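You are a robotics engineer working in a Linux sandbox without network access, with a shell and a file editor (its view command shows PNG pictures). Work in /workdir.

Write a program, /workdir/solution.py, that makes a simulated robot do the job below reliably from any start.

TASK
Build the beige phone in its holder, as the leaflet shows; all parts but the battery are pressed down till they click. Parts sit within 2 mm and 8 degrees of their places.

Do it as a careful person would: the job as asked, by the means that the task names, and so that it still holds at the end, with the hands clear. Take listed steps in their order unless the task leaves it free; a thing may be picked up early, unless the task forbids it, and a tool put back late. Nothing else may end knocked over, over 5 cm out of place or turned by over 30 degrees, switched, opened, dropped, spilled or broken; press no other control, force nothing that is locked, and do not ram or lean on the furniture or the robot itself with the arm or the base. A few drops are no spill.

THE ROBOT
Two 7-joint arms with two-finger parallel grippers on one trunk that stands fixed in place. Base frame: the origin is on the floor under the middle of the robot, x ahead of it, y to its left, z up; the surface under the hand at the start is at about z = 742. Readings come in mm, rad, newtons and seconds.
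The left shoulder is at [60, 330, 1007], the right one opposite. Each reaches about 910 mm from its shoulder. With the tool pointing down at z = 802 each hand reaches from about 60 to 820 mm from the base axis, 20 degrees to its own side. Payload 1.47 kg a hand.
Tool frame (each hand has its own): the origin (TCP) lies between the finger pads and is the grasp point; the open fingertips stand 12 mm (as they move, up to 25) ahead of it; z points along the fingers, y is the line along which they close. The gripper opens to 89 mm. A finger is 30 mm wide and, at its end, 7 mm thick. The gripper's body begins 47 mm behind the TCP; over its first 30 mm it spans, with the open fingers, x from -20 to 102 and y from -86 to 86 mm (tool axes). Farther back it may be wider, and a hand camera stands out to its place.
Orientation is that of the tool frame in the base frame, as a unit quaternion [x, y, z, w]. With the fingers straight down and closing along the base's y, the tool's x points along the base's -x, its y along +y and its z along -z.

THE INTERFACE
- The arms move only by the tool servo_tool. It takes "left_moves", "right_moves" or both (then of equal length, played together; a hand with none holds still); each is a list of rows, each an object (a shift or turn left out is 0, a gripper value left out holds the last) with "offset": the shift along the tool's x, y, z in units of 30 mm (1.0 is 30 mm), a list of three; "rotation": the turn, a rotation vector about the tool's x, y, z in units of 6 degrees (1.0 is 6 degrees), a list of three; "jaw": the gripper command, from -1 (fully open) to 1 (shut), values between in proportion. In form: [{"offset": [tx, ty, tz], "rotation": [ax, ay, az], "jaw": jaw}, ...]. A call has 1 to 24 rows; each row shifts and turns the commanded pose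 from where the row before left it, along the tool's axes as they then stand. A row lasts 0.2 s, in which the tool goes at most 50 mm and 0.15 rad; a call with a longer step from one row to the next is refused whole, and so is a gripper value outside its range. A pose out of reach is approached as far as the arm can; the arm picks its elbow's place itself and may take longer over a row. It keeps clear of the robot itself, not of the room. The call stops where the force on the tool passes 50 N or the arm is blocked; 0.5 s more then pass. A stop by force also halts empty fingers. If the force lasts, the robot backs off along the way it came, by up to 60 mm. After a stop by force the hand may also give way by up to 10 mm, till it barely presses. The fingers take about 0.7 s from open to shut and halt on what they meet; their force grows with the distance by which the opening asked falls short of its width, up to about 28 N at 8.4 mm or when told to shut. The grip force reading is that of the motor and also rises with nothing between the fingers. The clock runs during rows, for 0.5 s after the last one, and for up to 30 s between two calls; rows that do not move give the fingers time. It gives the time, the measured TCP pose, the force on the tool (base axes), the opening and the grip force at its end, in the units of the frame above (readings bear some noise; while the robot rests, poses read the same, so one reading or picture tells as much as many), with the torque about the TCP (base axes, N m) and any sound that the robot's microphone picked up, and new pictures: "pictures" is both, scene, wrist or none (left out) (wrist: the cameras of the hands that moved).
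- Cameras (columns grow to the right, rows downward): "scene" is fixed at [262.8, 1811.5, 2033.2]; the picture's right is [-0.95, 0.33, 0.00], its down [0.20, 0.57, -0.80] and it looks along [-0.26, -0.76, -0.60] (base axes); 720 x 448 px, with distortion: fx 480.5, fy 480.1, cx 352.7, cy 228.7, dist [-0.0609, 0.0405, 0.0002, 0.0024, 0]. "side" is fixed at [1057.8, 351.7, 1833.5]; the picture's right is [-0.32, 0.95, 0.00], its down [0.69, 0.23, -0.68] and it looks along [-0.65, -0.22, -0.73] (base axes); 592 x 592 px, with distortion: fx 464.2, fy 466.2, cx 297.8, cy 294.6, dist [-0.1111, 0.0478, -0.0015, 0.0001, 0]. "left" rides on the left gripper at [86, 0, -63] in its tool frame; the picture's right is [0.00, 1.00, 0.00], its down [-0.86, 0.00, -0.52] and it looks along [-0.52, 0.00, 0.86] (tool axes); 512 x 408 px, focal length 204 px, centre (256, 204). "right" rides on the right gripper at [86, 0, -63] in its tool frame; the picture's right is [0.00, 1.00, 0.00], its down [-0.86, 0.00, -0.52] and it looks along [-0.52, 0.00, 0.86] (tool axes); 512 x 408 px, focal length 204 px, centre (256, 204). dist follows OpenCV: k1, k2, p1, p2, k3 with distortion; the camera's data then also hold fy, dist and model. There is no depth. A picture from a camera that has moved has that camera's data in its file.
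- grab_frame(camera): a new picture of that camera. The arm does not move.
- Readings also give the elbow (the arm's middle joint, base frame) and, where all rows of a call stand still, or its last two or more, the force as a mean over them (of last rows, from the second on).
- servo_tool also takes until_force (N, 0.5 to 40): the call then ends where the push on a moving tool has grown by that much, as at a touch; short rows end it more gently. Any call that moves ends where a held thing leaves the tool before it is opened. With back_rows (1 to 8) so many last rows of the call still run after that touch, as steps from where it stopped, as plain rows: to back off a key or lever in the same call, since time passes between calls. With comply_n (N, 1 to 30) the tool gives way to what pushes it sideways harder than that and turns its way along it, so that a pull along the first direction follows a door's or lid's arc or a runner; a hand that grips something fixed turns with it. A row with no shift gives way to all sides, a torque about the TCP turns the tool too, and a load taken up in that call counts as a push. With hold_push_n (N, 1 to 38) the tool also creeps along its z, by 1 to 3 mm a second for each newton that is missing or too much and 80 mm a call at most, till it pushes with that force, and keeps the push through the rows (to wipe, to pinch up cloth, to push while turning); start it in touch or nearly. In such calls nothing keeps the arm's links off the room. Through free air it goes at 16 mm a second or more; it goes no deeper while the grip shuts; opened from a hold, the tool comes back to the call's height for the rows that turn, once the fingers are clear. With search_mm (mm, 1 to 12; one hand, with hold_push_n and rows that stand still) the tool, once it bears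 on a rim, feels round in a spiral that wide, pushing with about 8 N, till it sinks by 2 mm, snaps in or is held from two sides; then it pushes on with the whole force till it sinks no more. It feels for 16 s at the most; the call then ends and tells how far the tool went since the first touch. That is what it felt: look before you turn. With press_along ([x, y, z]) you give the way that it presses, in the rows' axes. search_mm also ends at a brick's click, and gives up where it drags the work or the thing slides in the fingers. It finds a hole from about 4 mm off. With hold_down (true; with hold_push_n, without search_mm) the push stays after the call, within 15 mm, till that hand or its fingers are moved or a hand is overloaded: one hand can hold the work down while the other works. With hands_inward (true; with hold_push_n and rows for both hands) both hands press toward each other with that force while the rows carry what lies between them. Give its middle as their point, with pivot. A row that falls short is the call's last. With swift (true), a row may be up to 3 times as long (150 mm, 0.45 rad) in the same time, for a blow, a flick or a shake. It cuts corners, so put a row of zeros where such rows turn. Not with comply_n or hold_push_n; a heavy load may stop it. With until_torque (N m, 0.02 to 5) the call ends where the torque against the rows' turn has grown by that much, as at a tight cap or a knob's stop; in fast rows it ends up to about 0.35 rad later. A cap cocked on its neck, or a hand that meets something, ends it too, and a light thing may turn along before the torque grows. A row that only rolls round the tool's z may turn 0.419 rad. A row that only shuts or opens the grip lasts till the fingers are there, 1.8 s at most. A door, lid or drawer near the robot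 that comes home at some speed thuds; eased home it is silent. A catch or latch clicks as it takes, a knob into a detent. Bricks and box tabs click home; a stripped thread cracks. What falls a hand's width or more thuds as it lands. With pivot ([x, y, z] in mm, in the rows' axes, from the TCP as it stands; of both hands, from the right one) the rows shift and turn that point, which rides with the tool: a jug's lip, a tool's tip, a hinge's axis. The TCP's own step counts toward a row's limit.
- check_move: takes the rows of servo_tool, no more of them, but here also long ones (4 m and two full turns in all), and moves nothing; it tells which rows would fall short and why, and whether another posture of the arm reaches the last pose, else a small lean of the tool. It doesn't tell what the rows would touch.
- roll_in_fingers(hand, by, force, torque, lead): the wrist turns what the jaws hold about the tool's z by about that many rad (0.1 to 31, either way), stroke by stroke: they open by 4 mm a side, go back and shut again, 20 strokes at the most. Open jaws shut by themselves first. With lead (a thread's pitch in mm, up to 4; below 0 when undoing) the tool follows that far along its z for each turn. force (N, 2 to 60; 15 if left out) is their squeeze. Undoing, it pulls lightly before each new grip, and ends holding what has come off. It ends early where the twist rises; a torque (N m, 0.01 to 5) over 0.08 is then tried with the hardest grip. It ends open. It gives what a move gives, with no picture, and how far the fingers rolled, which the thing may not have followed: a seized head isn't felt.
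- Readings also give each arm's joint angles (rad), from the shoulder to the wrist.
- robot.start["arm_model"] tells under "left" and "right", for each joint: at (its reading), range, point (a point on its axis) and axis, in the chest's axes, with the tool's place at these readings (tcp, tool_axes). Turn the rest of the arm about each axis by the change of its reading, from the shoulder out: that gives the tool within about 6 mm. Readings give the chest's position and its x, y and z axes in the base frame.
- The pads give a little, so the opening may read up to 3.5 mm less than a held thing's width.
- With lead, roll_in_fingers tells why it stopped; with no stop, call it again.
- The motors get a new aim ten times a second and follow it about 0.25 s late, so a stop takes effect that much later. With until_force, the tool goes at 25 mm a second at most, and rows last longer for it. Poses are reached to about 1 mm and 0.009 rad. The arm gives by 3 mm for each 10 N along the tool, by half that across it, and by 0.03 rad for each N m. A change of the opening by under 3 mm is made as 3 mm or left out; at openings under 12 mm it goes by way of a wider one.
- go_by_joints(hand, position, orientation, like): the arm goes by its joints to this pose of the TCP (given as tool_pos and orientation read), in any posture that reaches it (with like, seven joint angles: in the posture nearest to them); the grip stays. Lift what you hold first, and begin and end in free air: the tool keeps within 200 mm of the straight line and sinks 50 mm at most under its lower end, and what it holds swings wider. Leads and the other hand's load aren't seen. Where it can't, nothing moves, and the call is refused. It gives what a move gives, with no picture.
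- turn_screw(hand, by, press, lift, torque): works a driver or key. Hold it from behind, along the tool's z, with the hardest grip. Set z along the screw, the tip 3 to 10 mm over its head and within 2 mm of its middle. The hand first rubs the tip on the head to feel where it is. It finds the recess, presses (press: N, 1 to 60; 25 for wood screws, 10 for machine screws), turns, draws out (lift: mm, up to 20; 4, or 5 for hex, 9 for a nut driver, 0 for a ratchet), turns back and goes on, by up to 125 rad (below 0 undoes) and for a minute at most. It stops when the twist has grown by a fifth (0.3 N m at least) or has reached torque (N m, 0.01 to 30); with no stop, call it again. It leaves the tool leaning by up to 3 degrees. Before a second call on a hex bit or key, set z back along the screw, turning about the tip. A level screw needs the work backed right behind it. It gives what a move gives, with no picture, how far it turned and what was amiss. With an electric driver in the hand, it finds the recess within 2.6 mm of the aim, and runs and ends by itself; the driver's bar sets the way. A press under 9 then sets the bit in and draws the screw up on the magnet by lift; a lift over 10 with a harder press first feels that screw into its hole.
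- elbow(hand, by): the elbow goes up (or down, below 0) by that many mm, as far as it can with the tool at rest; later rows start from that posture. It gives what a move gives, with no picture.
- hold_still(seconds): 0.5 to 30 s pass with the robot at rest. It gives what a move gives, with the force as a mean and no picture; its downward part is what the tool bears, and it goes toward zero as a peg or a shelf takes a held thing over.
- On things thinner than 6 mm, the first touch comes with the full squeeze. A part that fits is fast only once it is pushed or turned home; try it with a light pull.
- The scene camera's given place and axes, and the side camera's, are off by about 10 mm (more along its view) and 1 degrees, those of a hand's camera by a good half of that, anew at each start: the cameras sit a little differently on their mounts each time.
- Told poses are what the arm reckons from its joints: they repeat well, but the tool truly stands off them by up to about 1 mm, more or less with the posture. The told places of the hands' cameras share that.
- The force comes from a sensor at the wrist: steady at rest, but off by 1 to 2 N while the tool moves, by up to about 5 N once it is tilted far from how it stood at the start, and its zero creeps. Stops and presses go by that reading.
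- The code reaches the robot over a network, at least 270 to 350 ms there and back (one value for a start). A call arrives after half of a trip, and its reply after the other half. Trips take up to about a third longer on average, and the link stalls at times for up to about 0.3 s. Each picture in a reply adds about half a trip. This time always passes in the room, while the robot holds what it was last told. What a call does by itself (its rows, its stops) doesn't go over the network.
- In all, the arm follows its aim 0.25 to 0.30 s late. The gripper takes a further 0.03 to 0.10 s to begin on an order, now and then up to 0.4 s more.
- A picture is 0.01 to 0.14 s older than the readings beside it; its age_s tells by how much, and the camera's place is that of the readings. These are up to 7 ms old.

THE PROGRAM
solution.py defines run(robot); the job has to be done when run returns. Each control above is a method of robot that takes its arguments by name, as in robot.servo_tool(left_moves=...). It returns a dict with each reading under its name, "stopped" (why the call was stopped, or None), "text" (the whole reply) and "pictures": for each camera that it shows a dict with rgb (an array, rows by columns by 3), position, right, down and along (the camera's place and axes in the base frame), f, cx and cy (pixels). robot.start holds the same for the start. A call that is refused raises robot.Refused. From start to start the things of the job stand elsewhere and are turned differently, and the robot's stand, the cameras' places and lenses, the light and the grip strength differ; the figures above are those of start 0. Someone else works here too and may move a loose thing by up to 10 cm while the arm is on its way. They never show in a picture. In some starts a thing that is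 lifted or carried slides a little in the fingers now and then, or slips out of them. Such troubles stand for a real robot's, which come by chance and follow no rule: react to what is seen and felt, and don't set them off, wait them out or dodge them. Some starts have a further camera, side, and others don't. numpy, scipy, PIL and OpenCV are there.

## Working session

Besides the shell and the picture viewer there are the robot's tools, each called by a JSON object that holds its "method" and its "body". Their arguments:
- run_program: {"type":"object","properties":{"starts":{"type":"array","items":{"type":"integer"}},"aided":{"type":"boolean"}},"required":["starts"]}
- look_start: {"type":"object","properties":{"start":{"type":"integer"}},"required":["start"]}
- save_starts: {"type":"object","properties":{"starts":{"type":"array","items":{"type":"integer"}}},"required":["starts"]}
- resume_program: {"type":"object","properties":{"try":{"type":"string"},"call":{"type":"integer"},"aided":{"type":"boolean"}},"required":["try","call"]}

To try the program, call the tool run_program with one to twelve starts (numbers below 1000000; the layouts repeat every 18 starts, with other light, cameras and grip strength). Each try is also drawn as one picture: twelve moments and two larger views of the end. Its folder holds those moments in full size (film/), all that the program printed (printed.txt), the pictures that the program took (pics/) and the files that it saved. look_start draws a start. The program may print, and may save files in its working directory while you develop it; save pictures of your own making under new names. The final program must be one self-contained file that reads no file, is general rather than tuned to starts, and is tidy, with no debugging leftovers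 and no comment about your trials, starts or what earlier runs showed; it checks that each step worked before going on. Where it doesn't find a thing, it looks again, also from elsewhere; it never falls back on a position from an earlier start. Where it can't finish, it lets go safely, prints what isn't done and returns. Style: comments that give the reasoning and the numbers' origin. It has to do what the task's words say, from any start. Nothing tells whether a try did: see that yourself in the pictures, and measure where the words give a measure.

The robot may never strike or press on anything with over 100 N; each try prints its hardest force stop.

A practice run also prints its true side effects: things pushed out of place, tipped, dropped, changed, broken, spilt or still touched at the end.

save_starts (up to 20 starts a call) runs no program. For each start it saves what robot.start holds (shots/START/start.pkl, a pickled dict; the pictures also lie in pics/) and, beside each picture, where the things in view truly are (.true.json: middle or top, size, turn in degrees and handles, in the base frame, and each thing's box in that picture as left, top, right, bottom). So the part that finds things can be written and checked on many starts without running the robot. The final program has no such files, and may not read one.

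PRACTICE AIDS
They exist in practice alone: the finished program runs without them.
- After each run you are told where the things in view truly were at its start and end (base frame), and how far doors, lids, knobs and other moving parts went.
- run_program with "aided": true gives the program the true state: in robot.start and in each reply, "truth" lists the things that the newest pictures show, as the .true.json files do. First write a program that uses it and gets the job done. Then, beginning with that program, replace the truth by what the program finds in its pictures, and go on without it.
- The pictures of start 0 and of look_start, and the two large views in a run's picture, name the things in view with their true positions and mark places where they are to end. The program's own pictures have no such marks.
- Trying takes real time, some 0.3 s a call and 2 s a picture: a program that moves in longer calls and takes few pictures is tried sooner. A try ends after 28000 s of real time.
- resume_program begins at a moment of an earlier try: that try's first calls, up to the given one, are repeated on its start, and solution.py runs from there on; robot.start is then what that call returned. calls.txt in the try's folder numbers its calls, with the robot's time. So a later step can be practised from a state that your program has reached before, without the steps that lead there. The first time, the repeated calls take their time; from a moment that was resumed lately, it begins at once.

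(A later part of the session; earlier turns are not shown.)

```bash
cd /workdir && cat src/a_geom.py src/b_arm.py src/e_zparts.py
```

```text
from collections import namedtuple

import cv2
import numpy as np
from scipy.optimize import least_squares
from scipy.spatial.transform import Rotation

# ---------------------------------------------------------------------------------------------
# Geometry. Lengths are mm and angles degrees. A pose is a 4 x 4 matrix.
# All work is done in the phone's axes: x to the right and y to the cameras' end as the leaflet
# draws it, z up, and the origin on the mat under the middle of the phone.
# ---------------------------------------------------------------------------------------------
UP = np.array([0.0, 0.0, 1.0])


def turn(axes, *angles):
    """The rotation by these angles about these (moving) axes."""
    angles = np.stack(np.broadcast_arrays(*angles), -1)
    rotations = Rotation.from_euler(axes.upper(), angles.reshape(-1, len(axes)), degrees=True)
    return rotations.as_matrix().reshape(*angles.shape[:-1], 3, 3)


def pose(rotation=None, position=(0, 0, 0)):
    matrix = np.eye(4)
    matrix[:3, :3] = np.eye(3) if rotation is None else rotation
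    matrix[:3, 3] = position
    return matrix


def carry(matrix, points):
    """Points of a pose's own frame in the frame that the pose is given in."""
    return np.asarray(points, float) @ matrix[:3, :3].T + matrix[:3, 3]


def inverse(matrix):
    return pose(matrix[:3, :3].T, -matrix[:3, :3].T @ matrix[:3, 3])


def poses_of(rotations, positions):
    """A stack of poses; the rotations and the positions are broadcast against each other."""
    shape = np.broadcast_shapes(np.shape(rotations)[:-2], np.shape(positions)[:-1])
    stack = np.tile(np.eye(4), (*shape, 1, 1))
    stack[..., :3, :3], stack[..., :3, 3] = rotations, positions
    return stack.reshape(-1, 4, 4)


def carry_all(poses, points):
    """`carry` for a stack of poses: the result runs over poses, points and coordinates."""
    return (poses[:, :3, :3] @ np.transpose(points) + poses[:, :3, 3:]).transpose(0, 2, 1)


def shifted(matrix, by):
    matrix = matrix.copy()
    matrix[..., :3, 3] += by
    return matrix


def wrap(angle, period=360.0):
    return (angle + period / 2) % period - period / 2


def bearing(vector):
    return np.degrees(np.arctan2(vector[..., 1], vector[..., 0]))


def towards(angle):
    return np.stack([np.cos(np.radians(angle)), np.sin(np.radians(angle)), 0.0 * angle], -1)


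def distance(a, b):
    return np.linalg.norm(a[..., :3, 3] - b[..., :3, 3], axis=-1)


def combinations(*ranges):
    """Every combination of these values, as one flat array for each range."""
    return [grid.ravel() for grid in np.meshgrid(*ranges, indexing='ij')]


def angle_between(a, b):
    """The angle of the rotation from one pose to another."""
    return np.degrees(Rotation.from_matrix(a[:3, :3].T @ b[:3, :3]).magnitude())


def tilt_of(matrix):
    return np.degrees(np.arccos(np.clip(matrix[..., 2, 2], -1, 1)))


def tool_turn(heading, lean=0.0, roll=0.0):
    """Fingers down, the camera's side of the hand toward `heading`. A positive lean raises that side."""
    return turn('zyx', heading, -lean, 180 + roll)


def tool_angles(matrix):
    """The heading, lean and roll that `tool_turn` takes."""
    lean, roll = np.arcsin(np.clip(matrix[..., 2, 0], -1, 1)), np.arctan2(-matrix[..., 2, 1], -matrix[..., 2, 2])
    return np.array([bearing(matrix[..., :3, 0]), np.degrees(lean), np.degrees(roll)])


# The hand, from the robot's description.
CAMERA_MOUNT = pose(np.array([[0, 1, 0], [-0.8558, 0, -0.5173], [-0.5173, 0, 0.8558]]).T, (86, 0, -63))
FULL_OPENING = 88.8
FINGER_HALF_WIDTH = 15.0
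FINGER_THICKNESS = 7.0


def tip_depth(opening):
    """How far the fingertips stand ahead of the TCP. They swing on a 55 mm link: 12 mm open, 25 at most."""
    return np.sqrt(55.0 ** 2 - (35.5 - (FULL_OPENING - opening) / 2) ** 2) - 29.8


class Shot:
    """A picture of a hand's camera and the pose that the tool had."""

    def __init__(self, arm, picture, opening):
        self.arm, self.opening = arm, opening
        self.rgb = np.asarray(picture['rgb'])[..., :3]
        self.focal = float(picture['f'])
        self.centre = np.array([picture['cx'], picture['cy']], np.float32) - 0.5
        axes = Rotation.from_matrix(np.array([picture['right'], picture['down'], picture['along']]).T)
        # The camera's told place has more digits than the tool's readings, so the tool's pose comes from it.
        self.tool_in_base = pose(axes.as_matrix(), picture['position']) @ inverse(CAMERA_MOUNT)

    @property
    def tool(self):
        return inverse(self.arm.origin) @ self.tool_in_base

    @property
    def camera(self):
        return self.tool @ self.arm.mount

    def pixels(self, points, camera=None):
        camera = self.camera if camera is None else camera
        local = (points - camera[:3, 3]) @ camera[:3, :3]
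        return self.centre + self.focal * local[..., :2] / np.maximum(local[..., 2:], 1.0)

    def rays(self, pixels):
        """The pixels' rays in the camera's axes, 1 mm deep."""
        local = (np.asarray(pixels, float) - self.centre) / self.focal
        return np.concatenate([local, np.ones_like(local[..., :1])], -1)

    def on_level(self, pixels, level, camera=None):
        """Where the rays of these pixels meet a level plane."""
        camera = self.camera if camera is None else camera
        rays = self.rays(pixels) @ camera[:3, :3].T
        return camera[:3, 3] + rays * (level - camera[2, 3]) / np.minimum(rays[..., 2:], -1e-3)


def sample(image, pixels, way=cv2.INTER_LINEAR):
    """The image's values at these pixels; 0 outside."""
    count = pixels.size // 2
    rows = np.zeros((count // 1024 + 1, 1024, 2), np.float32)  # OpenCV wants them as a picture
    rows.reshape(-1, 2)[:count] = pixels.reshape(-1, 2)
    values = cv2.remap(image, rows, None, way, borderMode=cv2.BORDER_CONSTANT)
    return values.reshape(-1, *image.shape[2:])[:count].reshape(pixels.shape[:-1] + image.shape[2:])


def level_grid(centre, half, step, level):
    """A square grid of points on a level plane; rows run along y and columns along x."""
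    ticks = np.arange(-half, half + step / 2, step)
    x, y = np.meshgrid(centre[0] + ticks, centre[1] + ticks)
    return np.stack([x, y, np.full_like(x, level)], -1)


# ---------------------------------------------------------------------------------------------
# One arm
# ---------------------------------------------------------------------------------------------
TABLE_HEIGHT = 742.0             # the task's figure; calibration refines it
WRIST_BEHIND_TCP = 247.0         # from the arm model: the sixth joint lies this far behind the TCP,
WRIST_OFFSET = 76.0              # and this far off the tool's axis
UPPER_ARM, FOREARM = 297.0, 351.0
STRETCH = 636.0                  # 12 mm short of the straight arm, where the elbow would lock
MOST_TWIST = 145.0               # the seventh joint goes to 175; the elbow's place may add the rest
ROWS_PER_CALL = 24
ROW_SHIFT, ROW_TURN = 30.0, 6.0  # the rows' units
TURN_STEP = 7.5                  # a row may turn by 8.6 degrees
FAST, STEADY, SLOW = 40.0, 20.0, 5.0  # mm a row: empty, with a part, and close to things
TOUCH = 4.0                      # N; the force reads up to 2 N off while the tool moves


class Trouble(Exception):
    """A step did not go as it should."""


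class Arm:
    """Moves one hand and keeps its latest readings."""

    def __init__(self, robot, side):
        self.robot, self.side = robot, side
        model = robot.start['arm_model'][side]
        chest = pose(np.array(robot.start['chest axes']).T, robot.start['chest position'])
        self.shoulder_in_base = carry(chest, model['point'][0])
        self.shoulder_sense = np.sign(model['axis'][0][2])  # the two arms mirror each other
        self.wrist_sense = -np.sign(np.dot(model['axis'][6], model['tool_axes'][2]))
        # Calibration finds these three for each arm, so that each arm's errors cancel in its own work.
        self.origin = pose(position=TABLE_HEIGHT * UP)  # the phone's axes in the base frame
        self.mount = CAMERA_MOUNT                       # the camera's pose in the tool
        self.white = np.ones(3, np.float32)             # the factors that take out the camera's colour cast
        self.clicks = 0
        self.load = None  # while it holds a part: the part, and its pose in the tool
        self.note(robot.start)

    @property
    def tool(self):
        return inverse(self.origin) @ self.tool_in_base

    @property
    def shoulder(self):
        return carry(inverse(self.origin), self.shoulder_in_base)

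    def note(self, reply):
        side = self.side
        self.tool_in_base = pose(Rotation.from_quat(reply[side + '_orientation']).as_matrix(),
                                 reply[side + '_tool_pos'])
        self.opening = reply[side + '_gripper_width']
        self.joints = np.degrees(reply[side + '_joint angles'])
        self.clicks += 'snap' in str(reply.get('heard'))
        log_reply(self, reply)  #D
        return reply

    def servo(self, rows, **options):
        return self.note(self.robot.servo_tool(**{self.side + '_moves': rows}, **options))

    def look(self):
        """A picture at rest; pictures lag the readings, so the arm stands still first."""
        picture = self.servo([{}], pictures='wrist')['pictures'][self.side]
        shot = Shot(self, picture, self.opening)
        self.tool_in_base = shot.tool_in_base
        log_shot(shot, picture)  #D
        return shot

    def feel(self, shift=(0, 0, 0)):
        """Shifts the tool a little and returns the mean force on it once it stands."""
        row = {'offset': (np.dot(shift, self.tool[:3, :3]) / ROW_SHIFT).tolist()}
        reply = self.servo([row, {}, {}, {}])
        return np.dot(reply.get(self.side + '_mean force', reply[self.side + '_force']), self.origin[:3, :3])

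    def open_to(self, opening):
        self.servo([{'jaw': jaw_for(opening)}])

    def flanges(self, tools):
        """The sixth joint's foot on the tool's axis, from the shoulder."""
        return tools[..., :3, 3] - WRIST_BEHIND_TCP * tools[..., :3, 2] - self.shoulder

    def spare_reach(self, tools):
        """By how much the arm could stretch further at these poses."""
        flange, axis = self.flanges(tools), tools[..., :3, 2]
        along = (flange * axis).sum(-1)
        return STRETCH - np.hypot(np.linalg.norm(flange - along[..., None] * axis, axis=-1) - WRIST_OFFSET, along)

    def twist(self, tools):
        """Roughly the seventh joint's angle: 0 with the camera's side away from the shoulder."""
        return wrap(bearing(tools[..., :3, 0]) - bearing(self.flanges(tools)))

    def strain(self, tools):
        """How awkward these poses are: 0 for easy ones, infinite for those that it cannot take."""
        flange, spare, twist = self.flanges(tools), self.spare_reach(tools), np.abs(self.twist(tools))
        span = np.maximum(STRETCH - spare, 100)
        # With the elbow up, the forearm's axis dips by this angle; it is set 13 degrees to the forearm's line.
        dip = (np.arccos(np.minimum((span ** 2 + FOREARM ** 2 - UPPER_ARM ** 2) / (2 * span * FOREARM), 1))
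               - np.arctan2(flange[..., 2], span) + np.radians(13))
        # The wrist flips over where the tool leans out as far as the forearm does.
        outward, axis = towards(bearing(flange)), tools[..., :3, 2]
        bend = -(axis * outward).sum(-1) * np.sin(dip) - axis[..., 2] * np.cos(dip)
        cost = ((np.maximum(twist - 100, 0) / 30) ** 2 + (np.maximum(0.25 - bend, 0) / 0.15) ** 2
                + (np.maximum(260 - span, 0) / 40) ** 2 + np.maximum(15 - spare, 0) / 30)
        return np.where((spare >= 0) & (twist <= MOST_TWIST), cost, np.inf)

    def rows_through(self, goals, step):
        rows, here = [], self.tool
        for goal in goals:
            move = inverse(here) @ goal
            spin = Rotation.from_matrix(move[:3, :3]).as_rotvec(degrees=True)
            count = max(1, int(np.ceil(max(distance(here, goal) / step, np.linalg.norm(spin) / TURN_STEP))))
            for i in range(count):
                shift = Rotation.from_rotvec(-spin * i / count, degrees=True).apply(move[:3, 3]) / count
                rows.append({'offset': (shift / ROW_SHIFT).tolist(), 'rotation': (spin / count / ROW_TURN).tolist()})
            here = goal
        return rows

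    def follow(self, goals, step, opening=None, **options):
        """Goes through these poses along straight lines. Returns whether something stopped it."""
        rows = self.rows_through(goals, step)
        if opening is not None:
            rows[0]['jaw'] = jaw_for(opening)
        return any(self.servo(rows[first:first + ROWS_PER_CALL], **options)['stopped']
                   for first in range(0, len(rows), ROWS_PER_CALL))

    def is_at(self, goal, within):
        return distance(self.tool, goal) < within and angle_between(self.tool, goal) < within

    def settle(self, goal):
        """Takes out what is left after a move; poses are reached to about 1 mm."""
        for _ in range(2):
            if not self.is_at(goal, 0.7):
                self.follow([goal], SLOW)

    def lower(self, goal):
        """Goes to the goal unless it touches something first. Returns how far above the goal it ended."""
        self.follow([goal], SLOW / 2, until_force=TOUCH)
        return self.tool[2, 3] - goal[2, 3]

    def rise(self, height):
        self.follow([shifted(self.tool, height * UP)], SLOW)

    def sweep_to(self, goal):
        """Poses along the straight line to the goal that turn the way round that the wrist can."""
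        here = self.tool
        start = tool_angles(here)
        change = wrap(tool_angles(goal) - start)
        wrist = self.wrist_sense * self.joints[6]
        twist = wrist + wrap(self.twist(here) - wrist)
        change[0] = self.twist(goal) - twist + wrap(bearing(self.flanges(goal)) - bearing(self.flanges(here)))
        count = int(np.ceil(max(distance(here, goal) / (FAST - 1), np.abs(change).sum() / (TURN_STEP - 0.1), 1)))
        shares = np.linspace(0, 1, count + 1)[:, None]
        angles = start + shares * change
        # A hand that turns while it leans far passes through the forearm's line, where the wrist flips over.
        turned = 2 * np.abs(angles[:, :1] - angles[[0, -1], 0])
        angles[:, 1] = np.minimum(angles[:, 1], np.maximum((angles[[0, -1], 1] - turned).max(1), 20))
        return poses_of(tool_turn(*angles.T), here[:3, 3] + shares * (goal - here)[:3, 3])

    def raise_elbow(self):
        """The elbow drifts aside as the hand turns, which uses up the range of the first and the last joint."""
        if abs(self.joints[2]) > 40 and self.joints[1] > 0:
            before = self.joints  #D
            try:
                self.note(self.robot.elbow(hand=self.side, by=150))
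            except self.robot.Refused:
                pass  # it is as high as it goes
            log('elbow', self.side, before.round(), self.joints.round())  #D

    def unwind(self, goal):
        """Goes by the joints to this pose, with the elbow up and the wrist straight, if there is a way."""
        goal = self.origin @ goal
        like = [self.shoulder_sense * bearing(goal[:3, 3] - self.shoulder_in_base), 20, 0, 110, 0, 55, 0]
        try:
            self.note(self.robot.go_by_joints(hand=self.side, position=goal[:3, 3].tolist(),
                                              orientation=Rotation.from_matrix(goal[:3, :3]).as_quat().tolist(),
                                              like=np.radians(like).tolist()))
        except self.robot.Refused:
            log('refused')  #D
            pass  # the straight moves that follow may still get there
        log('unwind', self.side, self.joints.round())  #D


def jaw_for(opening):
    return float(np.clip(1 - 2 * opening / FULL_OPENING, -1, 1))


# ---------------------------------------------------------------------------------------------
# The parts, in the leaflet's order
# ---------------------------------------------------------------------------------------------
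POCKET_FLOOR = RIM - 1.5
CLICK_TRAVEL = 1.5  # a part lies this far above its seat till it is pressed home

# Two opposite faces to grip: the direction across them, their middle, how far apart and how long they are,
# the heights of their lower and upper edges, and how much worse they are to grip than flat faces at the middle.
Faces = namedtuple('Faces', 'angle x y width length foot top cost', defaults=[0.0])


# A round patch on a part's top, the axis about which the part could be taken for turned, and the patch's least contrast.
Mark = namedtuple('Mark', 'x y radius axis least')
Find = namedtuple('Find', 'pose score')
NOT_FOUND = Find(None, -np.inf)


def sides(width, length, top):
    return [Faces(0, 0, 0, width, min(length, 24), 0, top), Faces(90, 0, 0, length, min(width, 24), 0, top)]


def all_round(y, diameter, foot, top, cost):
    return [Faces(angle, 0, y, diameter, 3, foot, top, cost) for angle in range(0, 180, 30)]


class Part:
    """`period` is the least turn that leaves it the same, and `press` the spot on its top to press on."""

    def __init__(self, name, place, period, grips, press, mark=None):
        self.name, self.period, self.grips, self.prisms = name, period, grips, SHAPES[name]
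        self.seat, self.press, self.mark = pose(position=place), press, mark
        self.rest = shifted(self.seat, UP * (CLICK_TRAVEL if press else 0))
        self.pose, self.fitted = None, False
        self.detours = self.presses = self.misses = 0
        self.trust = 0.0        # what it adds to the score that there is other reason to expect it at its pose
        self.failed_grips = []  # the tool's poses in the part's axes
        self.size = np.ptp(np.concatenate([prism.corners for prism in self.prisms]), axis=0)
        self.area, self.small = self.size[:2].prod(), self.size[:2].max() < 20
        self.middle = np.array([0, 0, 0.6 * self.size[2]])
        self.rough, self.fine, self.finest = (Sketch(self.prisms, count) for count in (50, 200, 700))
        tops = self.fine.shown[-1] & (self.fine.normals[:, 2] > 0)
        share = np.bincount(self.fine.paints[tops], self.fine.areas[tops], len(PAINTS)) / self.fine.areas[tops].sum()
        self.paints = np.flatnonzero(share > 0.08)
        # The ways that it may lie. Only small parts are thick enough to stay on a side or on their top.
        step = 30 if self.small else 15 if self.size[:2].max() < 60 else 9
        faces = [turn('x', 180), turn('x', 90)] + [turn('y', 90)] * (period > 90)
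        faces += [turn('x', -90), turn('y', -90)] * (period > 180)
        self.lies = np.concatenate([turn('z', np.arange(0, period, step))]
                                   + [turn('z', np.arange(0, 360, 30)) @ face for face in faces if self.small])

    def upper_side(self, place):
        """The part's own axis that points up the most."""
        return np.eye(3)[np.abs(place[2, :3]).argmax()] * np.sign(place[2, :3])

    def laid_flat(self, place):
        """The pose turned about the part's middle onto the face that it most nearly lies on."""
        rotation = place[:3, :3] @ Rotation.align_vectors([place[2, :3]], [self.upper_side(place)])[0].as_matrix()
        return pose(rotation, carry(place, self.middle) - rotation @ self.middle)

    def spin(self, place):
        """How far it is turned from the way that it goes in."""
        return wrap(bearing(place[..., :3, 0]), self.period)

    def lies_in_place(self):
        """A part that is pressed finds its seat from 2 mm off; the battery has to lie within that by itself."""
        offset = np.linalg.norm(self.pose[:2, 3] - self.seat[:2, 3])
        return (offset < (2.3 if self.press else 1.4) and abs(self.spin(self.pose)) < (9 if self.press else 2)
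                and tilt_of(self.pose) < (20 if self.press else 4))

    def apart(self, a, b):
        """Roughly how far the part's rim moves from one pose to the other."""
        relative = a[:3, :3].T @ b[:3, :3]
        angle = np.radians(np.hypot(self.spin(relative), tilt_of(relative)))
        return np.linalg.norm(carry(a, self.middle) - carry(b, self.middle)) + angle * self.size[:2].max() / 2


def leaflet():
    """The places are measured on the frame. The boards are gripped on their chips, the flex cable on its pad."""
    return [
        Part('port board', (1.5, -63, POCKET_FLOOR), 360, [Faces(0, 0, -5.3, 24, 7.4, 0, 4)], (0, -3, 4)),
        Part('main board', (9, 46, POCKET_FLOOR), 360, [Faces(0, 0, 5.7, 44, 19.6, 0, 4)], (0, 1, 4)),
        Part('front camera', (-5.5, 69.5, POCKET_FLOOR), 90, sides(8, 8, 4.5), (0, 0, 5.5), Mark(0, 0, 1.9, 'x', 0.08)),
        Part('earpiece', (14.5, 69.5, POCKET_FLOOR), 180, sides(16, 8, 5), (0, 0, 5)),
        Part('wide camera', (-24, 44.5, POCKET_FLOOR), 90, sides(11, 11, 5), (0, 0, 6)),
        Part('main camera', (-24, 65, POCKET_FLOOR), 90, sides(14, 14, 6), (0, 0, 7)),
        Part('speaker box', (23.2, -61.5, POCKET_FLOOR), 360, sides(14, 17, 5), (0, 0, 5)),
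        Part('headphone socket', (-17, -65, POCKET_FLOOR), 360, sides(7, 14, 5), (0, 0, 5)),
        Part('vibration motor', (-27.9, -59.5, POCKET_FLOOR), 1, all_round(0, 9, 0, 4, 0.5), (0, 0, 4.5),
             Mark(0, 0, 2.7, 'x', 0.3)),
        Part('battery', (-0.5, -11, POCKET_FLOOR), 360, sides(58, 76, 6), None, Mark(17.5, 28.5, 4.5, 'z', 0.1)),
        Part('flex cable', (3.6, -10.9, RIM), 180,
             [Faces(0, 0, 0, 14, 24, 2.5, 4.5), *[Faces(0, 0, y, 13, 5.5, 0, 4, 4.0) for y in (-47.75, 47.75)]], (0, 0, 6)),
        Part('lower cover', (0, -62.4, 24), 360, [Faces(0, 0, 0, 52, 20, 5, 6)], (0, 0, 6)),
        Part('upper cover', (8.8, 52.3, 24), 360, [Faces(0, 0, 0, 48, 24, 0, 6), Faces(90, 0, 0, 45, 24, 5, 6)],
             (0, 0, 6)),
        Part('back shell', (-0.4, 0.2, POCKET_FLOOR), 360, [Faces(0, 0, 0, 72, 24, 0, 8.5), *all_round(-7.8, 37.5, 13, 18.5, 1.5)], (0, 0, 18.5)),
        Part('camera window', (-23, 54.9, 32.5), 180, sides(19, 38, 2.6), (0, 0, 2.6))]
```

```bash
cd /workdir && grep -n -i "pop\|FITTED" runs/024_start23/out.txt | cut -c1-220; echo; grep -n -i "pop\|FITTED" runs/024_start22/out.txt | cut -c1-220; echo; grep -l "pop" runs/0*/out.txt runs/0*/calls.txt; cat ov.sh seg.sh lg.sh
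```

```text
47:   308 #134   FITTED port board err [-0.8  0.9  0.1] yaw -0 true tilt 0
66:   388 #174   FITTED main board err [-0.9  0.3  0.2] yaw -0 true tilt 0
109:   602 #275   FITTED front camera err [-0.6  0.5  0.9] yaw 1 true tilt 0
127:   687 #316 HEARD pop
140:   734 #339   FITTED earpiece err [ 0.1  1.4 -0.7] yaw -2 true tilt 0
161:   823 #381   FITTED wide camera err [-0.7  1.   0.1] yaw 1 true tilt 0
184:   905 #424   FITTED main camera err [-1.4  1.   0.6] yaw -0 true tilt 0
202:   976 #462   FITTED speaker box err [-1.   0.3  0.6] yaw -0 true tilt 0
220:  1044 #501   FITTED headphone socket err [-0.9  0.4  0.6] yaw -0 true tilt 0
238:  1124 #540   FITTED vibration motor err [-1.2  0.9  0.4] yaw -0 true tilt 0
250:  1178 #570   FITTED battery err [-1.3  0.6  1.1] yaw -0 true tilt 0
270:  1239 #603 HEARD pop
271:  1242 #605   FITTED flex cable err [-0.8  1.4 -0.4] yaw -0 true tilt 0
290:  1320 #646   FITTED lower cover err [-0.2  0.8 -0.3] yaw -0 true tilt 0
325:  1461 #714 HEARD snap, pop
327:  1463 #715 HEARD pop, snap
328:  1466 #717   FITTED upper cover err [-1.8  0.3 -2.4] yaw -1 true tilt 2
349:  1542 #753 HEARD pop
350:  1545 #755   FITTED back shell err [-1.2  0.5 -1.6] yaw -0 true tilt 1
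369:  1621 #795   FITTED camera window err [-0.4  0.8 -1.5] yaw -1 true tilt 1

50:   289 #133   FITTED port board err [ 0.4 -0.9 -0.4] yaw 0 true tilt 0
94:   438 #212 HEARD pop
107:   485 #239   FITTED main board err [ 0.8 -0.8 -0.4] yaw 0 true tilt 0
146:   661 #324   FITTED front camera err [ 0.4 -1.3  0.4] yaw 0 true tilt 0
163:   734 #363   FITTED earpiece err [ 0.6 -1.3  0.1] yaw 1 true tilt 0
182:   811 #404   FITTED wide camera err [ 1.  -1.6 -0.4] yaw 0 true tilt 0
200:   892 #446   FITTED main camera err [ 0.3 -1.6  0.1] yaw -1 true tilt 0
218:   967 #488   FITTED speaker box err [ 0.2 -1.5  0.1] yaw 0 true tilt 0
236:  1044 #532   FITTED headphone socket err [ 0.3 -1.5  0.1] yaw 0 true tilt 0
253:  1113 #569   FITTED vibration motor err [-0.  -0.9 -0.2] yaw 0 true tilt 0
262:  1167 #596   FITTED battery err [ 0.5 -0.5  0.6] yaw 0 true tilt 0
281:  1237 #634   FITTED flex cable err [0.6 0.5 1.2] yaw -0 true tilt 0
299:  1309 #672   FITTED lower cover err [0.5 0.6 0.3] yaw -0 true tilt 0
318:  1386 #715   FITTED upper cover err [0.2 0.  0.2] yaw -0 true tilt 0
338:  1464 #755   FITTED back shell err [ 0.1 -0.5  1. ] yaw -0 true tilt 0
356:  1543 #796   FITTED camera window err [0.2 0.5 1.1] yaw 1 true tilt 0

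runs/024_start22/out.txt
runs/024_start23/out.txt
#!/bin/bash
# ov.sh RUNNUMBER: what was not routine
for d in runs/$1_*; do echo "== $d $(tail -1 $d/out.txt)"; grep "TROUBLE\|MISS\|STOP\|refused\|stray\|sought\|missed\|HEARD [^s]\|Error\|Stopped" $d/out.txt | sed 's/  */ /g; s/ err .*//' | cut -c1-130 | head -${2:-10}; echo -n "moves: "; grep MOVE $d/out.txt | awk '{print $4$5}' | uniq -c | awk '$1>1' | tr -s ' \n' ' '; echo -n "; presses: "; grep "  press" $d/out.txt | awk '{print $4$5}' | uniq -c | awk '$1>1' | tr -s ' \n' ' '; echo; done
#!/bin/bash
# seg.sh RUN FROM [N]: the log from a line to the next FITTED
W=${W:-170} ./lg.sh $1 "$2" 900 | sed -n "2,/FITTED/p" | sed 's/ exp [0-9.]* other [0-9.]*//; s/ tw [-0-9]* [-0-9]*//; s/^ *[0-9]* #[0-9]* //' | head -${3:-60}; echo
#!/bin/bash
# lg.sh RUN [FROM_REGEX] [N]: the log without the routine lines
sed -n "/${2:-.}/,\$p" runs/$1/out.txt | grep -v '^ *[0-9]* #[0-9]*       \[\|STATE\|HEARD snap\|#[0-9]* park\|#[0-9]* unwind\|#[0-9]* elbow\|#[0-9]* cal \|  press \|  down ' | sed 's/  */ /g; s/np.float32(\([0-9.]\{4\}\)[0-9]*)/\1/g; s/ mark $//; s/true tilt/tt/; s/\[ /[/g; s/ \]/]/g' | cut -c1-${W:-175} | head -${3:-60}
```

```bash
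cd /workdir && sed -n '48,142p' runs/024_start23/out.txt | grep -v "elbow\|unwind\|park" | sed 's/  */ /g' | cut -c1-190
```

```text
 308 #134 STATE main board
 323 #140 close main board [228. 16.4 -0.3] 25 t0 score 6.3 err [-0.5 0.8 0.4] yaw -0 true tilt 0 exp 6.3 other 6.3 mark 
 323 #140 direct 4.7 detour 6.46
 323 #140 MOVE main board left cost 4.7 w 44 pick [115. 6. -0.] put [90. 6. -0.] tw 24 -19 tip [ 0. 22.3 1.7] goal [ 9. 46. 25.] 0
 338 #147 grip main board miss [-0.2 -0.9 0.6] width 44.0 / 44
 349 #153 touch 0.3 off [0.2 0.3 0.3]
 350 #154 down main board err [-0.8 0.7 1. ] yaw -0 true tilt 0
 353 #156 STATE main board
 362 #160 close main board [ 9.2 46.3 25.1] 0 t0 score 2.2 err [-0.7 0.6 0.8] yaw 0 true tilt 0 exp 2.2 other 2.2 mark 
 362 #160 press main board left cost 0.52 [15. 0. -0.] [ 0. -0. 24.5]
 374 #165 [-0.2 -0.1 1.1] [-0.1 -0.3 0.5]
 376 #166 [-0.2 0.1 1. ] [ 0.3 -1.3 2.8]
 377 #167 [-0.2 -0.1 0.9] [ 0.4 -0.6 5.1]
 379 #168 [-0.2 -0.1 0.8] [ 0. -2. 7.4]
 381 #169 [-0.1 -0.1 0.7] [ 0.3 -1.5 9. ]
 382 #170 [-0.1 -0.1 0.6] [ 1.1 -3.9 12.8]
 384 #171 HEARD snap
 384 #171 [ 0. -0.5 -0.4] [ 0.9 -0.7 13.1]
 388 #174 FITTED main board err [-0.9 0.3 0.2] yaw -0 true tilt 0
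 388 #174 direct inf detour 10.17
 388 #174 others [4.2, 4.1, 0.8, 0.2, 4.9, 4.9, 2.3, 0.9, 2.1, 0.2, 0.7, 0.4, 1.6, 0.3]
 388 #174 STATE front camera
 402 #179 close front camera [140.8 90.2 5.2] 173 t180 score 7.1 err [-0.6 0.5 0. ] yaw 0 true tilt 180 exp 7.1 other 7.2 mark [0.08, 0.01]
 402 #179 direct inf detour 10.2
 402 #179 others [4.2, 4.1, 0.8, 0.2, 4.9, 4.9, 2.3, 0.9, 2.1, 0.2, 0.7, 0.4, 1.6, 0.3]
 402 #179 MOVE front camera left cost 9.66 w 8 pick [83. 12. -0.] put [180. 12. -0.] tw -15 86 tip [0. 7.6 2.2] goal [145. 40. 5.5] 180
 415 #184 grip front camera miss [ 0.4 -0. 0.1] width 8.0 / 8
 425 #189 touch -0.3 off [150.4 -28.7 -19.8]
 426 #190 down front camera err [-0.8 0.6 0. ] yaw -0 true tilt 179
 429 #192 STATE front camera
 445 #199 close front camera [144.5 41. 5.2] -90 t180 score 7.4 err [-1.2 0.8 0. ] yaw 0 true tilt 180 exp 7.4 other 7.3 mark [0.08, 0.02]
 445 #199 direct inf detour 4.01
 445 #199 MOVE front camera left cost 4.01 w 8 pick [ 0. -3. -0.] put [180. 66. -0.] tw -95 102 tip [ -0. -10.4 4.3] goal [133.1 40. 5.5] 111
 456 #205 grip front camera miss [-0. 0.5 0.1] width 8.0 / 8
 472 #211 touch -0.32 off [138.7 -29.3 -19.8]
 473 #212 down front camera err [-0.3 0.7 0.8] yaw 0 true tilt 111
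 476 #214 STATE front camera
 493 #221 close front camera [134.2 40.3 4.1] -90 t90 score 5.0 err [-0.9 0.8 0.7] yaw 0 true tilt 90 exp 4.7 other 5.0 mark 
 493 #221 direct inf detour 2.26
 493 #221 MOVE front camera left cost 2.26 w 8 pick [-180. -3. -0.] put [180. 66. -0.] tw 79 103 tip [-0. -3.1 14.1] goal [146.2 40. 1.7] 21
 507 #227 grip front camera miss [-0.2 -0.3 -0.4] width 8.0 / 8
 517 #232 touch -0.42 off [151.8 -29.1 -23.7]
 518 #233 down front camera err [-0.4 0.2 0.5] yaw -0 true tilt 21
 521 #235 STATE front camera
 538 #241 close front camera [146. 40.4 -0.3] -90 t0 score 7.1 err [-1.1 0.2 0.1] yaw -0 true tilt 0 exp 7.1 other 6.8 mark [0.63, 0.08]
 538 #241 MOVE front camera left cost 1.46 w 8 pick [90. 9. -0.] put [90. 9. -0.] tw -8 -20 tip [-9. 0. 2.7] goal [-5.5 69.5 25. ] 0
 549 #247 grip front camera miss [ 0.3 -0. -0.4] width 8.0 / 8
 558 #251 touch -0.7 off [-0.1 -0.1 -0.7]
 559 #252 down front camera err [-0.7 0.4 0.7] yaw 1 true tilt 1
 562 #254 STATE front camera
 573 #259 close front camera [-5.5 69.6 24.7] -90 t0 score 3.7 err [-0.5 0.6 1.1] yaw 1 true tilt 0 exp 3.7 other 3.5 mark [0.65, 0.08]
 573 #259 press front camera left cost 3.89 [15. 0. 6.] [ 0. -0. 24.5]
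 587 #266 [-0.4 0.4 1. ] [-0.2 -0.3 1. ]
 589 #267 [-0.5 0.5 0.8] [ 0.2 -1.1 2.9]
 591 #268 [-0.4 0.1 0.6] [-0. -0.8 4.9]
 592 #269 [-0.2 0.1 0.5] [-0.3 -0.9 7. ]
 594 #270 [-0.3 0.2 0.5] [ 1.2 -3.1 9.6]
 596 #271 [-0.3 -0.1 0.2] [ 0.3 -2.4 11.8]
 598 #272 HEARD snap
 598 #272 [-0.4 -0.6 -0.8] [ 0.4 -1.8 12.7]
 602 #275 FITTED front camera err [-0.6 0.5 0.9] yaw 1 true tilt 0
 602 #275 direct inf detour 3.0
 602 #275 STATE earpiece
 616 #281 close earpiece [107.9 -46.8 3.7] 166 t90 score 4.1 err [-0.6 0.3 0.3] yaw 1 true tilt 90 exp 4.1 other 4.1 mark 
 616 #281 direct inf detour 3.0
 616 #281 MOVE earpiece left cost 3.0 w 16 pick [76. -3. -0.] put [40. 66. -0.] tw -25 -95 tip [-0. -3.1 14.4] goal [ 69.2 -125.7 1.4] 21
 628 #287 grip earpiece miss [ 0.4 0. -0.2] width 16.0 / 16
 640 #293 touch -1.23 off [ 54.9 -194.7 -24.7]
 641 #294 down earpiece err [-1.6 0. -0.7] yaw -0 true tilt 21
 644 #296 STATE earpiece
 656 #302 close earpiece [ 69.5 -124.9 -0.3] 130 t0 score 7.9 err [-0.7 1.2 -0.2] yaw -0 true tilt 0 exp 7.9 other 7.8 mark 
 656 #302 MOVE earpiece right cost 1.73 w 8 pick [130. 6. -0.] put [180. 6. -0.] tw -49 19 tip [ 4.5 -0. 2.5] goal [14.5 69.5 26.8] 0
 675 #310 grip earpiece miss [-0.1 -0. -0.2] width 8.0 / 8
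 685 #314 touch -1.21 off [-0.6 -0. 0.6]
 686 #315 down earpiece err [-0.5 0. -1.5] yaw -0 true tilt 1
 687 #316 HEARD pop
 689 #317 STATE earpiece
 703 #323 close earpiece [14.8 69.5 24.7] -179 t0 score 2.8 err [ 0.4 1.4 -0.5] yaw -1 true tilt 0 exp 2.8 other 0.4 mark 
 703 #323 press earpiece right cost 2.08 [165. 0. -0.] [12. 0. 24.5]
 718 #329 [-1. -0. 1.4] [-0.2 0.1 0.9]
 719 #330 [-1.3 0.1 1.3] [ 0.7 -0.3 2.7]
 721 #331 [-1.4 0.1 1.2] [ 0.4 -0.4 4.7]
 723 #332 [-1.6 0.2 1.1] [ 1.8 -0.9 7.2]
 724 #333 [-1.6 0.1 1. ] [ 1.5 -0.1 8.7]
 726 #334 [-1.5 0.1 0.9] [ 1. -0.2 10.9]
 728 #335 [-1.1 0.1 0.7] [ 4.1 -1.1 14.9]
 730 #336 HEARD snap
 730 #336 [-0.5 -0.1 -0.1] [ 1.9 -0.4 15.3]
 734 #339 FITTED earpiece err [ 0.1 1.4 -0.7] yaw -2 true tilt 0
 734 #339 STATE wide camera
```

```bash
cd /workdir && sed -n '51,108p' runs/024_start22/out.txt | grep -v "elbow\|unwind\|park" | sed 's/  */ /g' | cut -c1-190; cat dev.py
```

```text
 289 #133 direct 9.82 detour 12.91
 289 #133 STATE main board
 304 #139 close main board [218.9 9.8 4. ] 34 t11 score 6.2 err [ 0.3 -1.3 0.1] yaw -0 true tilt 11 exp 6.2 other 6.2 mark 
 304 #139 direct 7.59 detour 10.68
 304 #139 MOVE main board right cost 7.59 w 44 pick [124. -3. 11.] put [90. -3. -0.] tw -28 -73 tip [-0. -0.3 2.8] goal [ 9. 46. 25.] 0
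 313 #143 grip main board miss [0.1 0.2 0.6] width 44.1 / 44
 322 #147 touch 0.87 off [-1. -0.6 0.9]
 323 #148 STOP stopped in row 1 (right hand): the held thing left the tool; the commanded pose is now the measured one
 323 #148 down main board err [-0.9 -2.1 1. ] yaw 0 true tilt 0
 325 #149 HEARD snap
 327 #150 STATE main board
 341 #157 close main board [ 8.8 45.8 24.8] 0 t0 score 2.1 err [ 0.6 -1. 0.9] yaw 0 true tilt 0 exp 2.1 other 2.1 mark 
 341 #157 press main board right cost 0.03 [-105. 0. -0.] [ 0. 0. 24.5]
 352 #163 [0.2 0.1 0.5] [-0.5 -0. 0.2]
 354 #164 [0.2 0.1 0.4] [ 1.4 -0.4 3.6]
 355 #165 [0.1 0.1 0.3] [ 3.5 -0.8 7.4]
 357 #166 [ 0.2 -0. 0.3] [ 3. -0.8 10. ]
 359 #167 [ 0.2 -0.1 0.2] [ 1.5 -0.5 13.1]
 361 #168 [ 0.2 -0.1 0.1] [ 3.2 -0.9 16.9]
 362 #169 [ 0.3 -0.1 0.1] [ 3. -0.2 19.4]
 364 #170 [ 0.4 -0.1 0. ] [ 3.3 -0.7 22.2]
 366 #171 [ 0.4 -0.1 0. ] [ 3.4 -1.2 25. ]
 367 #172 [ 0.6 -0.1 0. ] [ 0.3 -0.4 26.5]
 369 #173 [ 0.6 -0.1 0. ] [ 2.2 -0.8 30.1]
 371 #174 [ 0.5 -0.2 -0.2] [ 2.8 -0.2 34.6]
 374 #176 STATE main board
 383 #181 close main board [ 8.7 46. 24.7] 0 t0 score 2.3 err [ 0.4 -0.8 0.8] yaw 0 true tilt 0 exp 2.3 other 2.3 mark 
 383 #181 press main board right cost 1.1 [165. 0. -0.] [ 0. -0. 24.5]
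 396 #188 [-0.1 -0.2 0.6] [-0.1 0.5 0.5]
 398 #189 [-0.1 -0.2 0.4] [ 1.7 -0.1 3.8]
 399 #190 [-0.1 -0.2 0.4] [ 1.7 -0.5 6.6]
 401 #191 [-0.1 -0.2 0.3] [ 1.6 -0.9 9.3]
 402 #192 [-0.1 -0.3 0.2] [ 3.9 -0.6 14.1]
 404 #193 [ 0. -0.3 0.2] [ 2.3 -1. 16.1]
 406 #194 [ 0. -0.3 0.1] [ 3.5 -0.4 19.3]
 408 #195 [ 0.1 -0.4 0.1] [ 1.6 -0.8 21.1]
 409 #196 [ 0.1 -0.4 0.1] [ 3.4 -1.3 24.6]
 411 #197 [ 0.1 -0.4 0.1] [ 2.6 -0.5 26.9]
 413 #198 [ 0.2 -0.4 0.1] [ 2.5 -0.1 30.8]
 414 #199 [ 0.2 -0.4 0.1] [ 2.1 -0.3 33.4]
 417 #201 STATE main board
 428 #206 close main board [ 8.7 46. 24.9] 0 t0 score 2.4 err [ 0.4 -0.8 1. ] yaw 0 true tilt 0 exp 2.4 other 2.4 mark 
 428 #206 MOVE main board right cost 0.0 w 44 pick [90. -0. -0.] put [90. 0. -0.] tw -73 -74 tip [0. 5.7 0. ] goal [ 9. 46. 25.] 0
 438 #212 HEARD pop
 438 #212 grip main board miss [ 0.2 0.1 -0.1] width 44.1 / 44
 446 #217 touch 1.36 off [-0.9 -0.1 1.3]
 447 #218 down main board err [-0.9 -1.6 1.5] yaw -0 true tilt 0
 450 #220 STATE main board
 464 #227 close main board [ 9.1 45.7 25.3] 0 t0 score 2.2 err [ 0.2 -1.8 0.4] yaw -0 true tilt 0 exp 2.2 other 2.2 mark 
 464 #227 press main board right cost 1.91 [-105. 0. -0.] [ 0. 0. 24.5]
 474 #232 [0.4 0.4 1.5] [0. 0.1 0.5]
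 476 #233 [-0.3 0.4 1.4] [0.6 0.1 3.2]
 477 #234 [-0.1 0.4 1.4] [3.1 0.5 7. ]
 479 #235 [0. 0.4 1.3] [0.9 0.2 9. ]
 481 #236 HEARD snap
 481 #236 [0.4 0.5 0.4] [ 2.5 -0.5 11.8]
 485 #239 FITTED main board err [ 0.8 -0.8 -0.4] yaw 0 true tilt 0
 485 #239 direct 7.93 detour 11.09


# ----- development only
import pickle, time, contextlib, traceback, os
np.set_printoptions(precision=1, suppress=True, linewidth=200)
DEV = dict(t=0, truth={}, tag='cal', shots=[], job=None, calls=0, states=[])
BUDGET = 2600
REN = {'new main board': 'main board', 'new battery': 'battery'}
class OverBudget(Exception): pass
def log(*a):
    print(f"{DEV['t']:6.0f} #{DEV['calls']}", *[round(float(x), 2) if isinstance(x, (float, np.floating)) else x for x in a], flush=True)
def log_tag(t): DEV['tag'] = t
def log_job(j): DEV['job'] = j
def log_reply(arm, r):
    if r is not arm.robot.start: DEV['calls'] += 1
    DEV['t'] = r['time_s']; DEV['reply'] = r
    if r.get('truth') and (r.get('pictures') or not DEV['truth']): DEV['truth'] = {**DEV['truth'], **{REN.get(t['name'], t['name']): {**t, 't': DEV['t']} for t in r['truth']}}
    if r.get('heard'): log('HEARD', r['heard'])
    if r.get('stopped') and 'as much as was asked' not in r['stopped']: log('STOP', r['stopped'][:200])
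    if DEV['t'] > DEV.get('t0', 0) + BUDGET: raise OverBudget()
def log_shot(shot, pic):
    j = DEV['job']; p = dict(pic); p['rgb'] = cv2.imencode('.png', shot.rgb)[1]
    DEV['shots'].append(dict(tag=DEV['tag'], side=shot.arm.side, pic=p, opening=shot.opening, truth=DEV['truth'], t=DEV['t'], call=DEV['calls'], joints=shot.arm.joints,
                             poses={q.name: q.pose for q in j.parts}, fitted=[q.name for q in j.parts if q.fitted]))
def log_state(j, part):
    log('STATE', part.name)
    DEV['states'].append(dict(t=DEV['t'], calls=DEV['calls'], parts={p.name: (p.pose, p.fitted, p.trust, p.detours) for p in j.parts}, busy=j.busy.side,
                              arms={a.side: (a.origin, a.mount, a.white) for a in j.arms}))
def truth_error(part, P, arm):
    t = DEV['truth'].get(part.name)
    if t is None or P is None: return ''
    T = inverse(arm.origin) @ pose(turn('z', t['yaw']), t['centre']); c = carry(P, (0, 0, part.size[2] / 2))
    return f"err {c - T[:3, 3]} yaw {wrap(bearing(P[:3, 0]) - bearing(T[:3, 0]), part.period):.0f} true tilt {t['tilt']}" + (' (old)' if t['t'] < DEV['t'] else '')
def log_found(kind, part, P, score, arm, more=''):
    log(kind, part.name, *([None] if P is None else [P[:3, 3], round(bearing(P[:3, 0])), f't{tilt_of(P):.0f}']), f'score {score:.1f}', truth_error(part, P, arm), more)
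def log_move(part, m):
    a, b = m.start @ m.grip, m.goal @ m.grip
    log('MOVE', part.name, m.arm.side, 'cost', m.cost, 'w', m.width, 'pick', tool_angles(a).round(), 'put', tool_angles(b).round(), 'tw', round(m.arm.twist(a)), round(m.arm.twist(b)),
        'tip', carry(m.grip, (0, 0, tip_depth(m.width or 0))), 'goal', m.goal[:3, 3], round(tilt_of(m.goal)))
def log_hand(job, kind, arm, part, P):
    if DEV['truth']: log_tag(kind + ':' + part.name); arm.look(); DEV['shots'][-1]['guess'] = P
    log('  ' + kind, part.name, truth_error(part, P, arm))
def resumed(robot):
    now = robot.start
    name, st = min(((n, s) for n in open('/workdir/resume.txt').read().split() for s in pickle.load(open(f'/workdir/runs/{n}/states.pkl', 'rb'))), key=lambda x: abs(x[1]['t'] - now['time_s']))
    DEV['name'] = name
    first = pickle.load(open(f'/workdir/shots/{int(name.split("start")[1]) % 18}/start.pkl', 'rb'))
    robot.start = {**{k: first[k] for k in ('arm_model', 'chest axes', 'chest position')}, **now}
    j = Job(robot); log_job(j); DEV['t0'] = now['time_s']; DEV['calls'] = st['calls']; log('resumed', st['t'], now['time_s'])
    for a in j.arms:
        a.origin, a.mount, a.white = st['arms'][a.side]
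        if a.side == st['busy']: j.busy = j.favourite = a; j.unparked = {a}
    for p in j.parts:
        p.pose, p.fitted, p.trust, p.detours = st['parts'][p.name]
        if p.fitted: p.pose = p.seat
    if 'experiment' in globals() and experiment(j): return
    for p in j.loose_parts(): j.fit(p)
    j.stand_back()
_run = run
def run(robot):
    t0 = time.process_time()
    with open('out.txt', 'w') as f, contextlib.redirect_stdout(f):
        try: resumed(robot) if robot.start['time_s'] > 5 else _run(robot)
        except Exception: traceback.print_exc(file=f)
        log('END cpu', time.process_time() - t0)
    j = DEV['job']
    pickle.dump((DEV['shots'], {a.side: (a.origin, a.mount, a.white) for a in j.arms}), open('log.pkl', 'wb'))
    pickle.dump(DEV['states'], open('states.pkl', 'wb'))
    print('left:', [p.name for p in j.parts if not p.fitted], round(DEV['t']))
```

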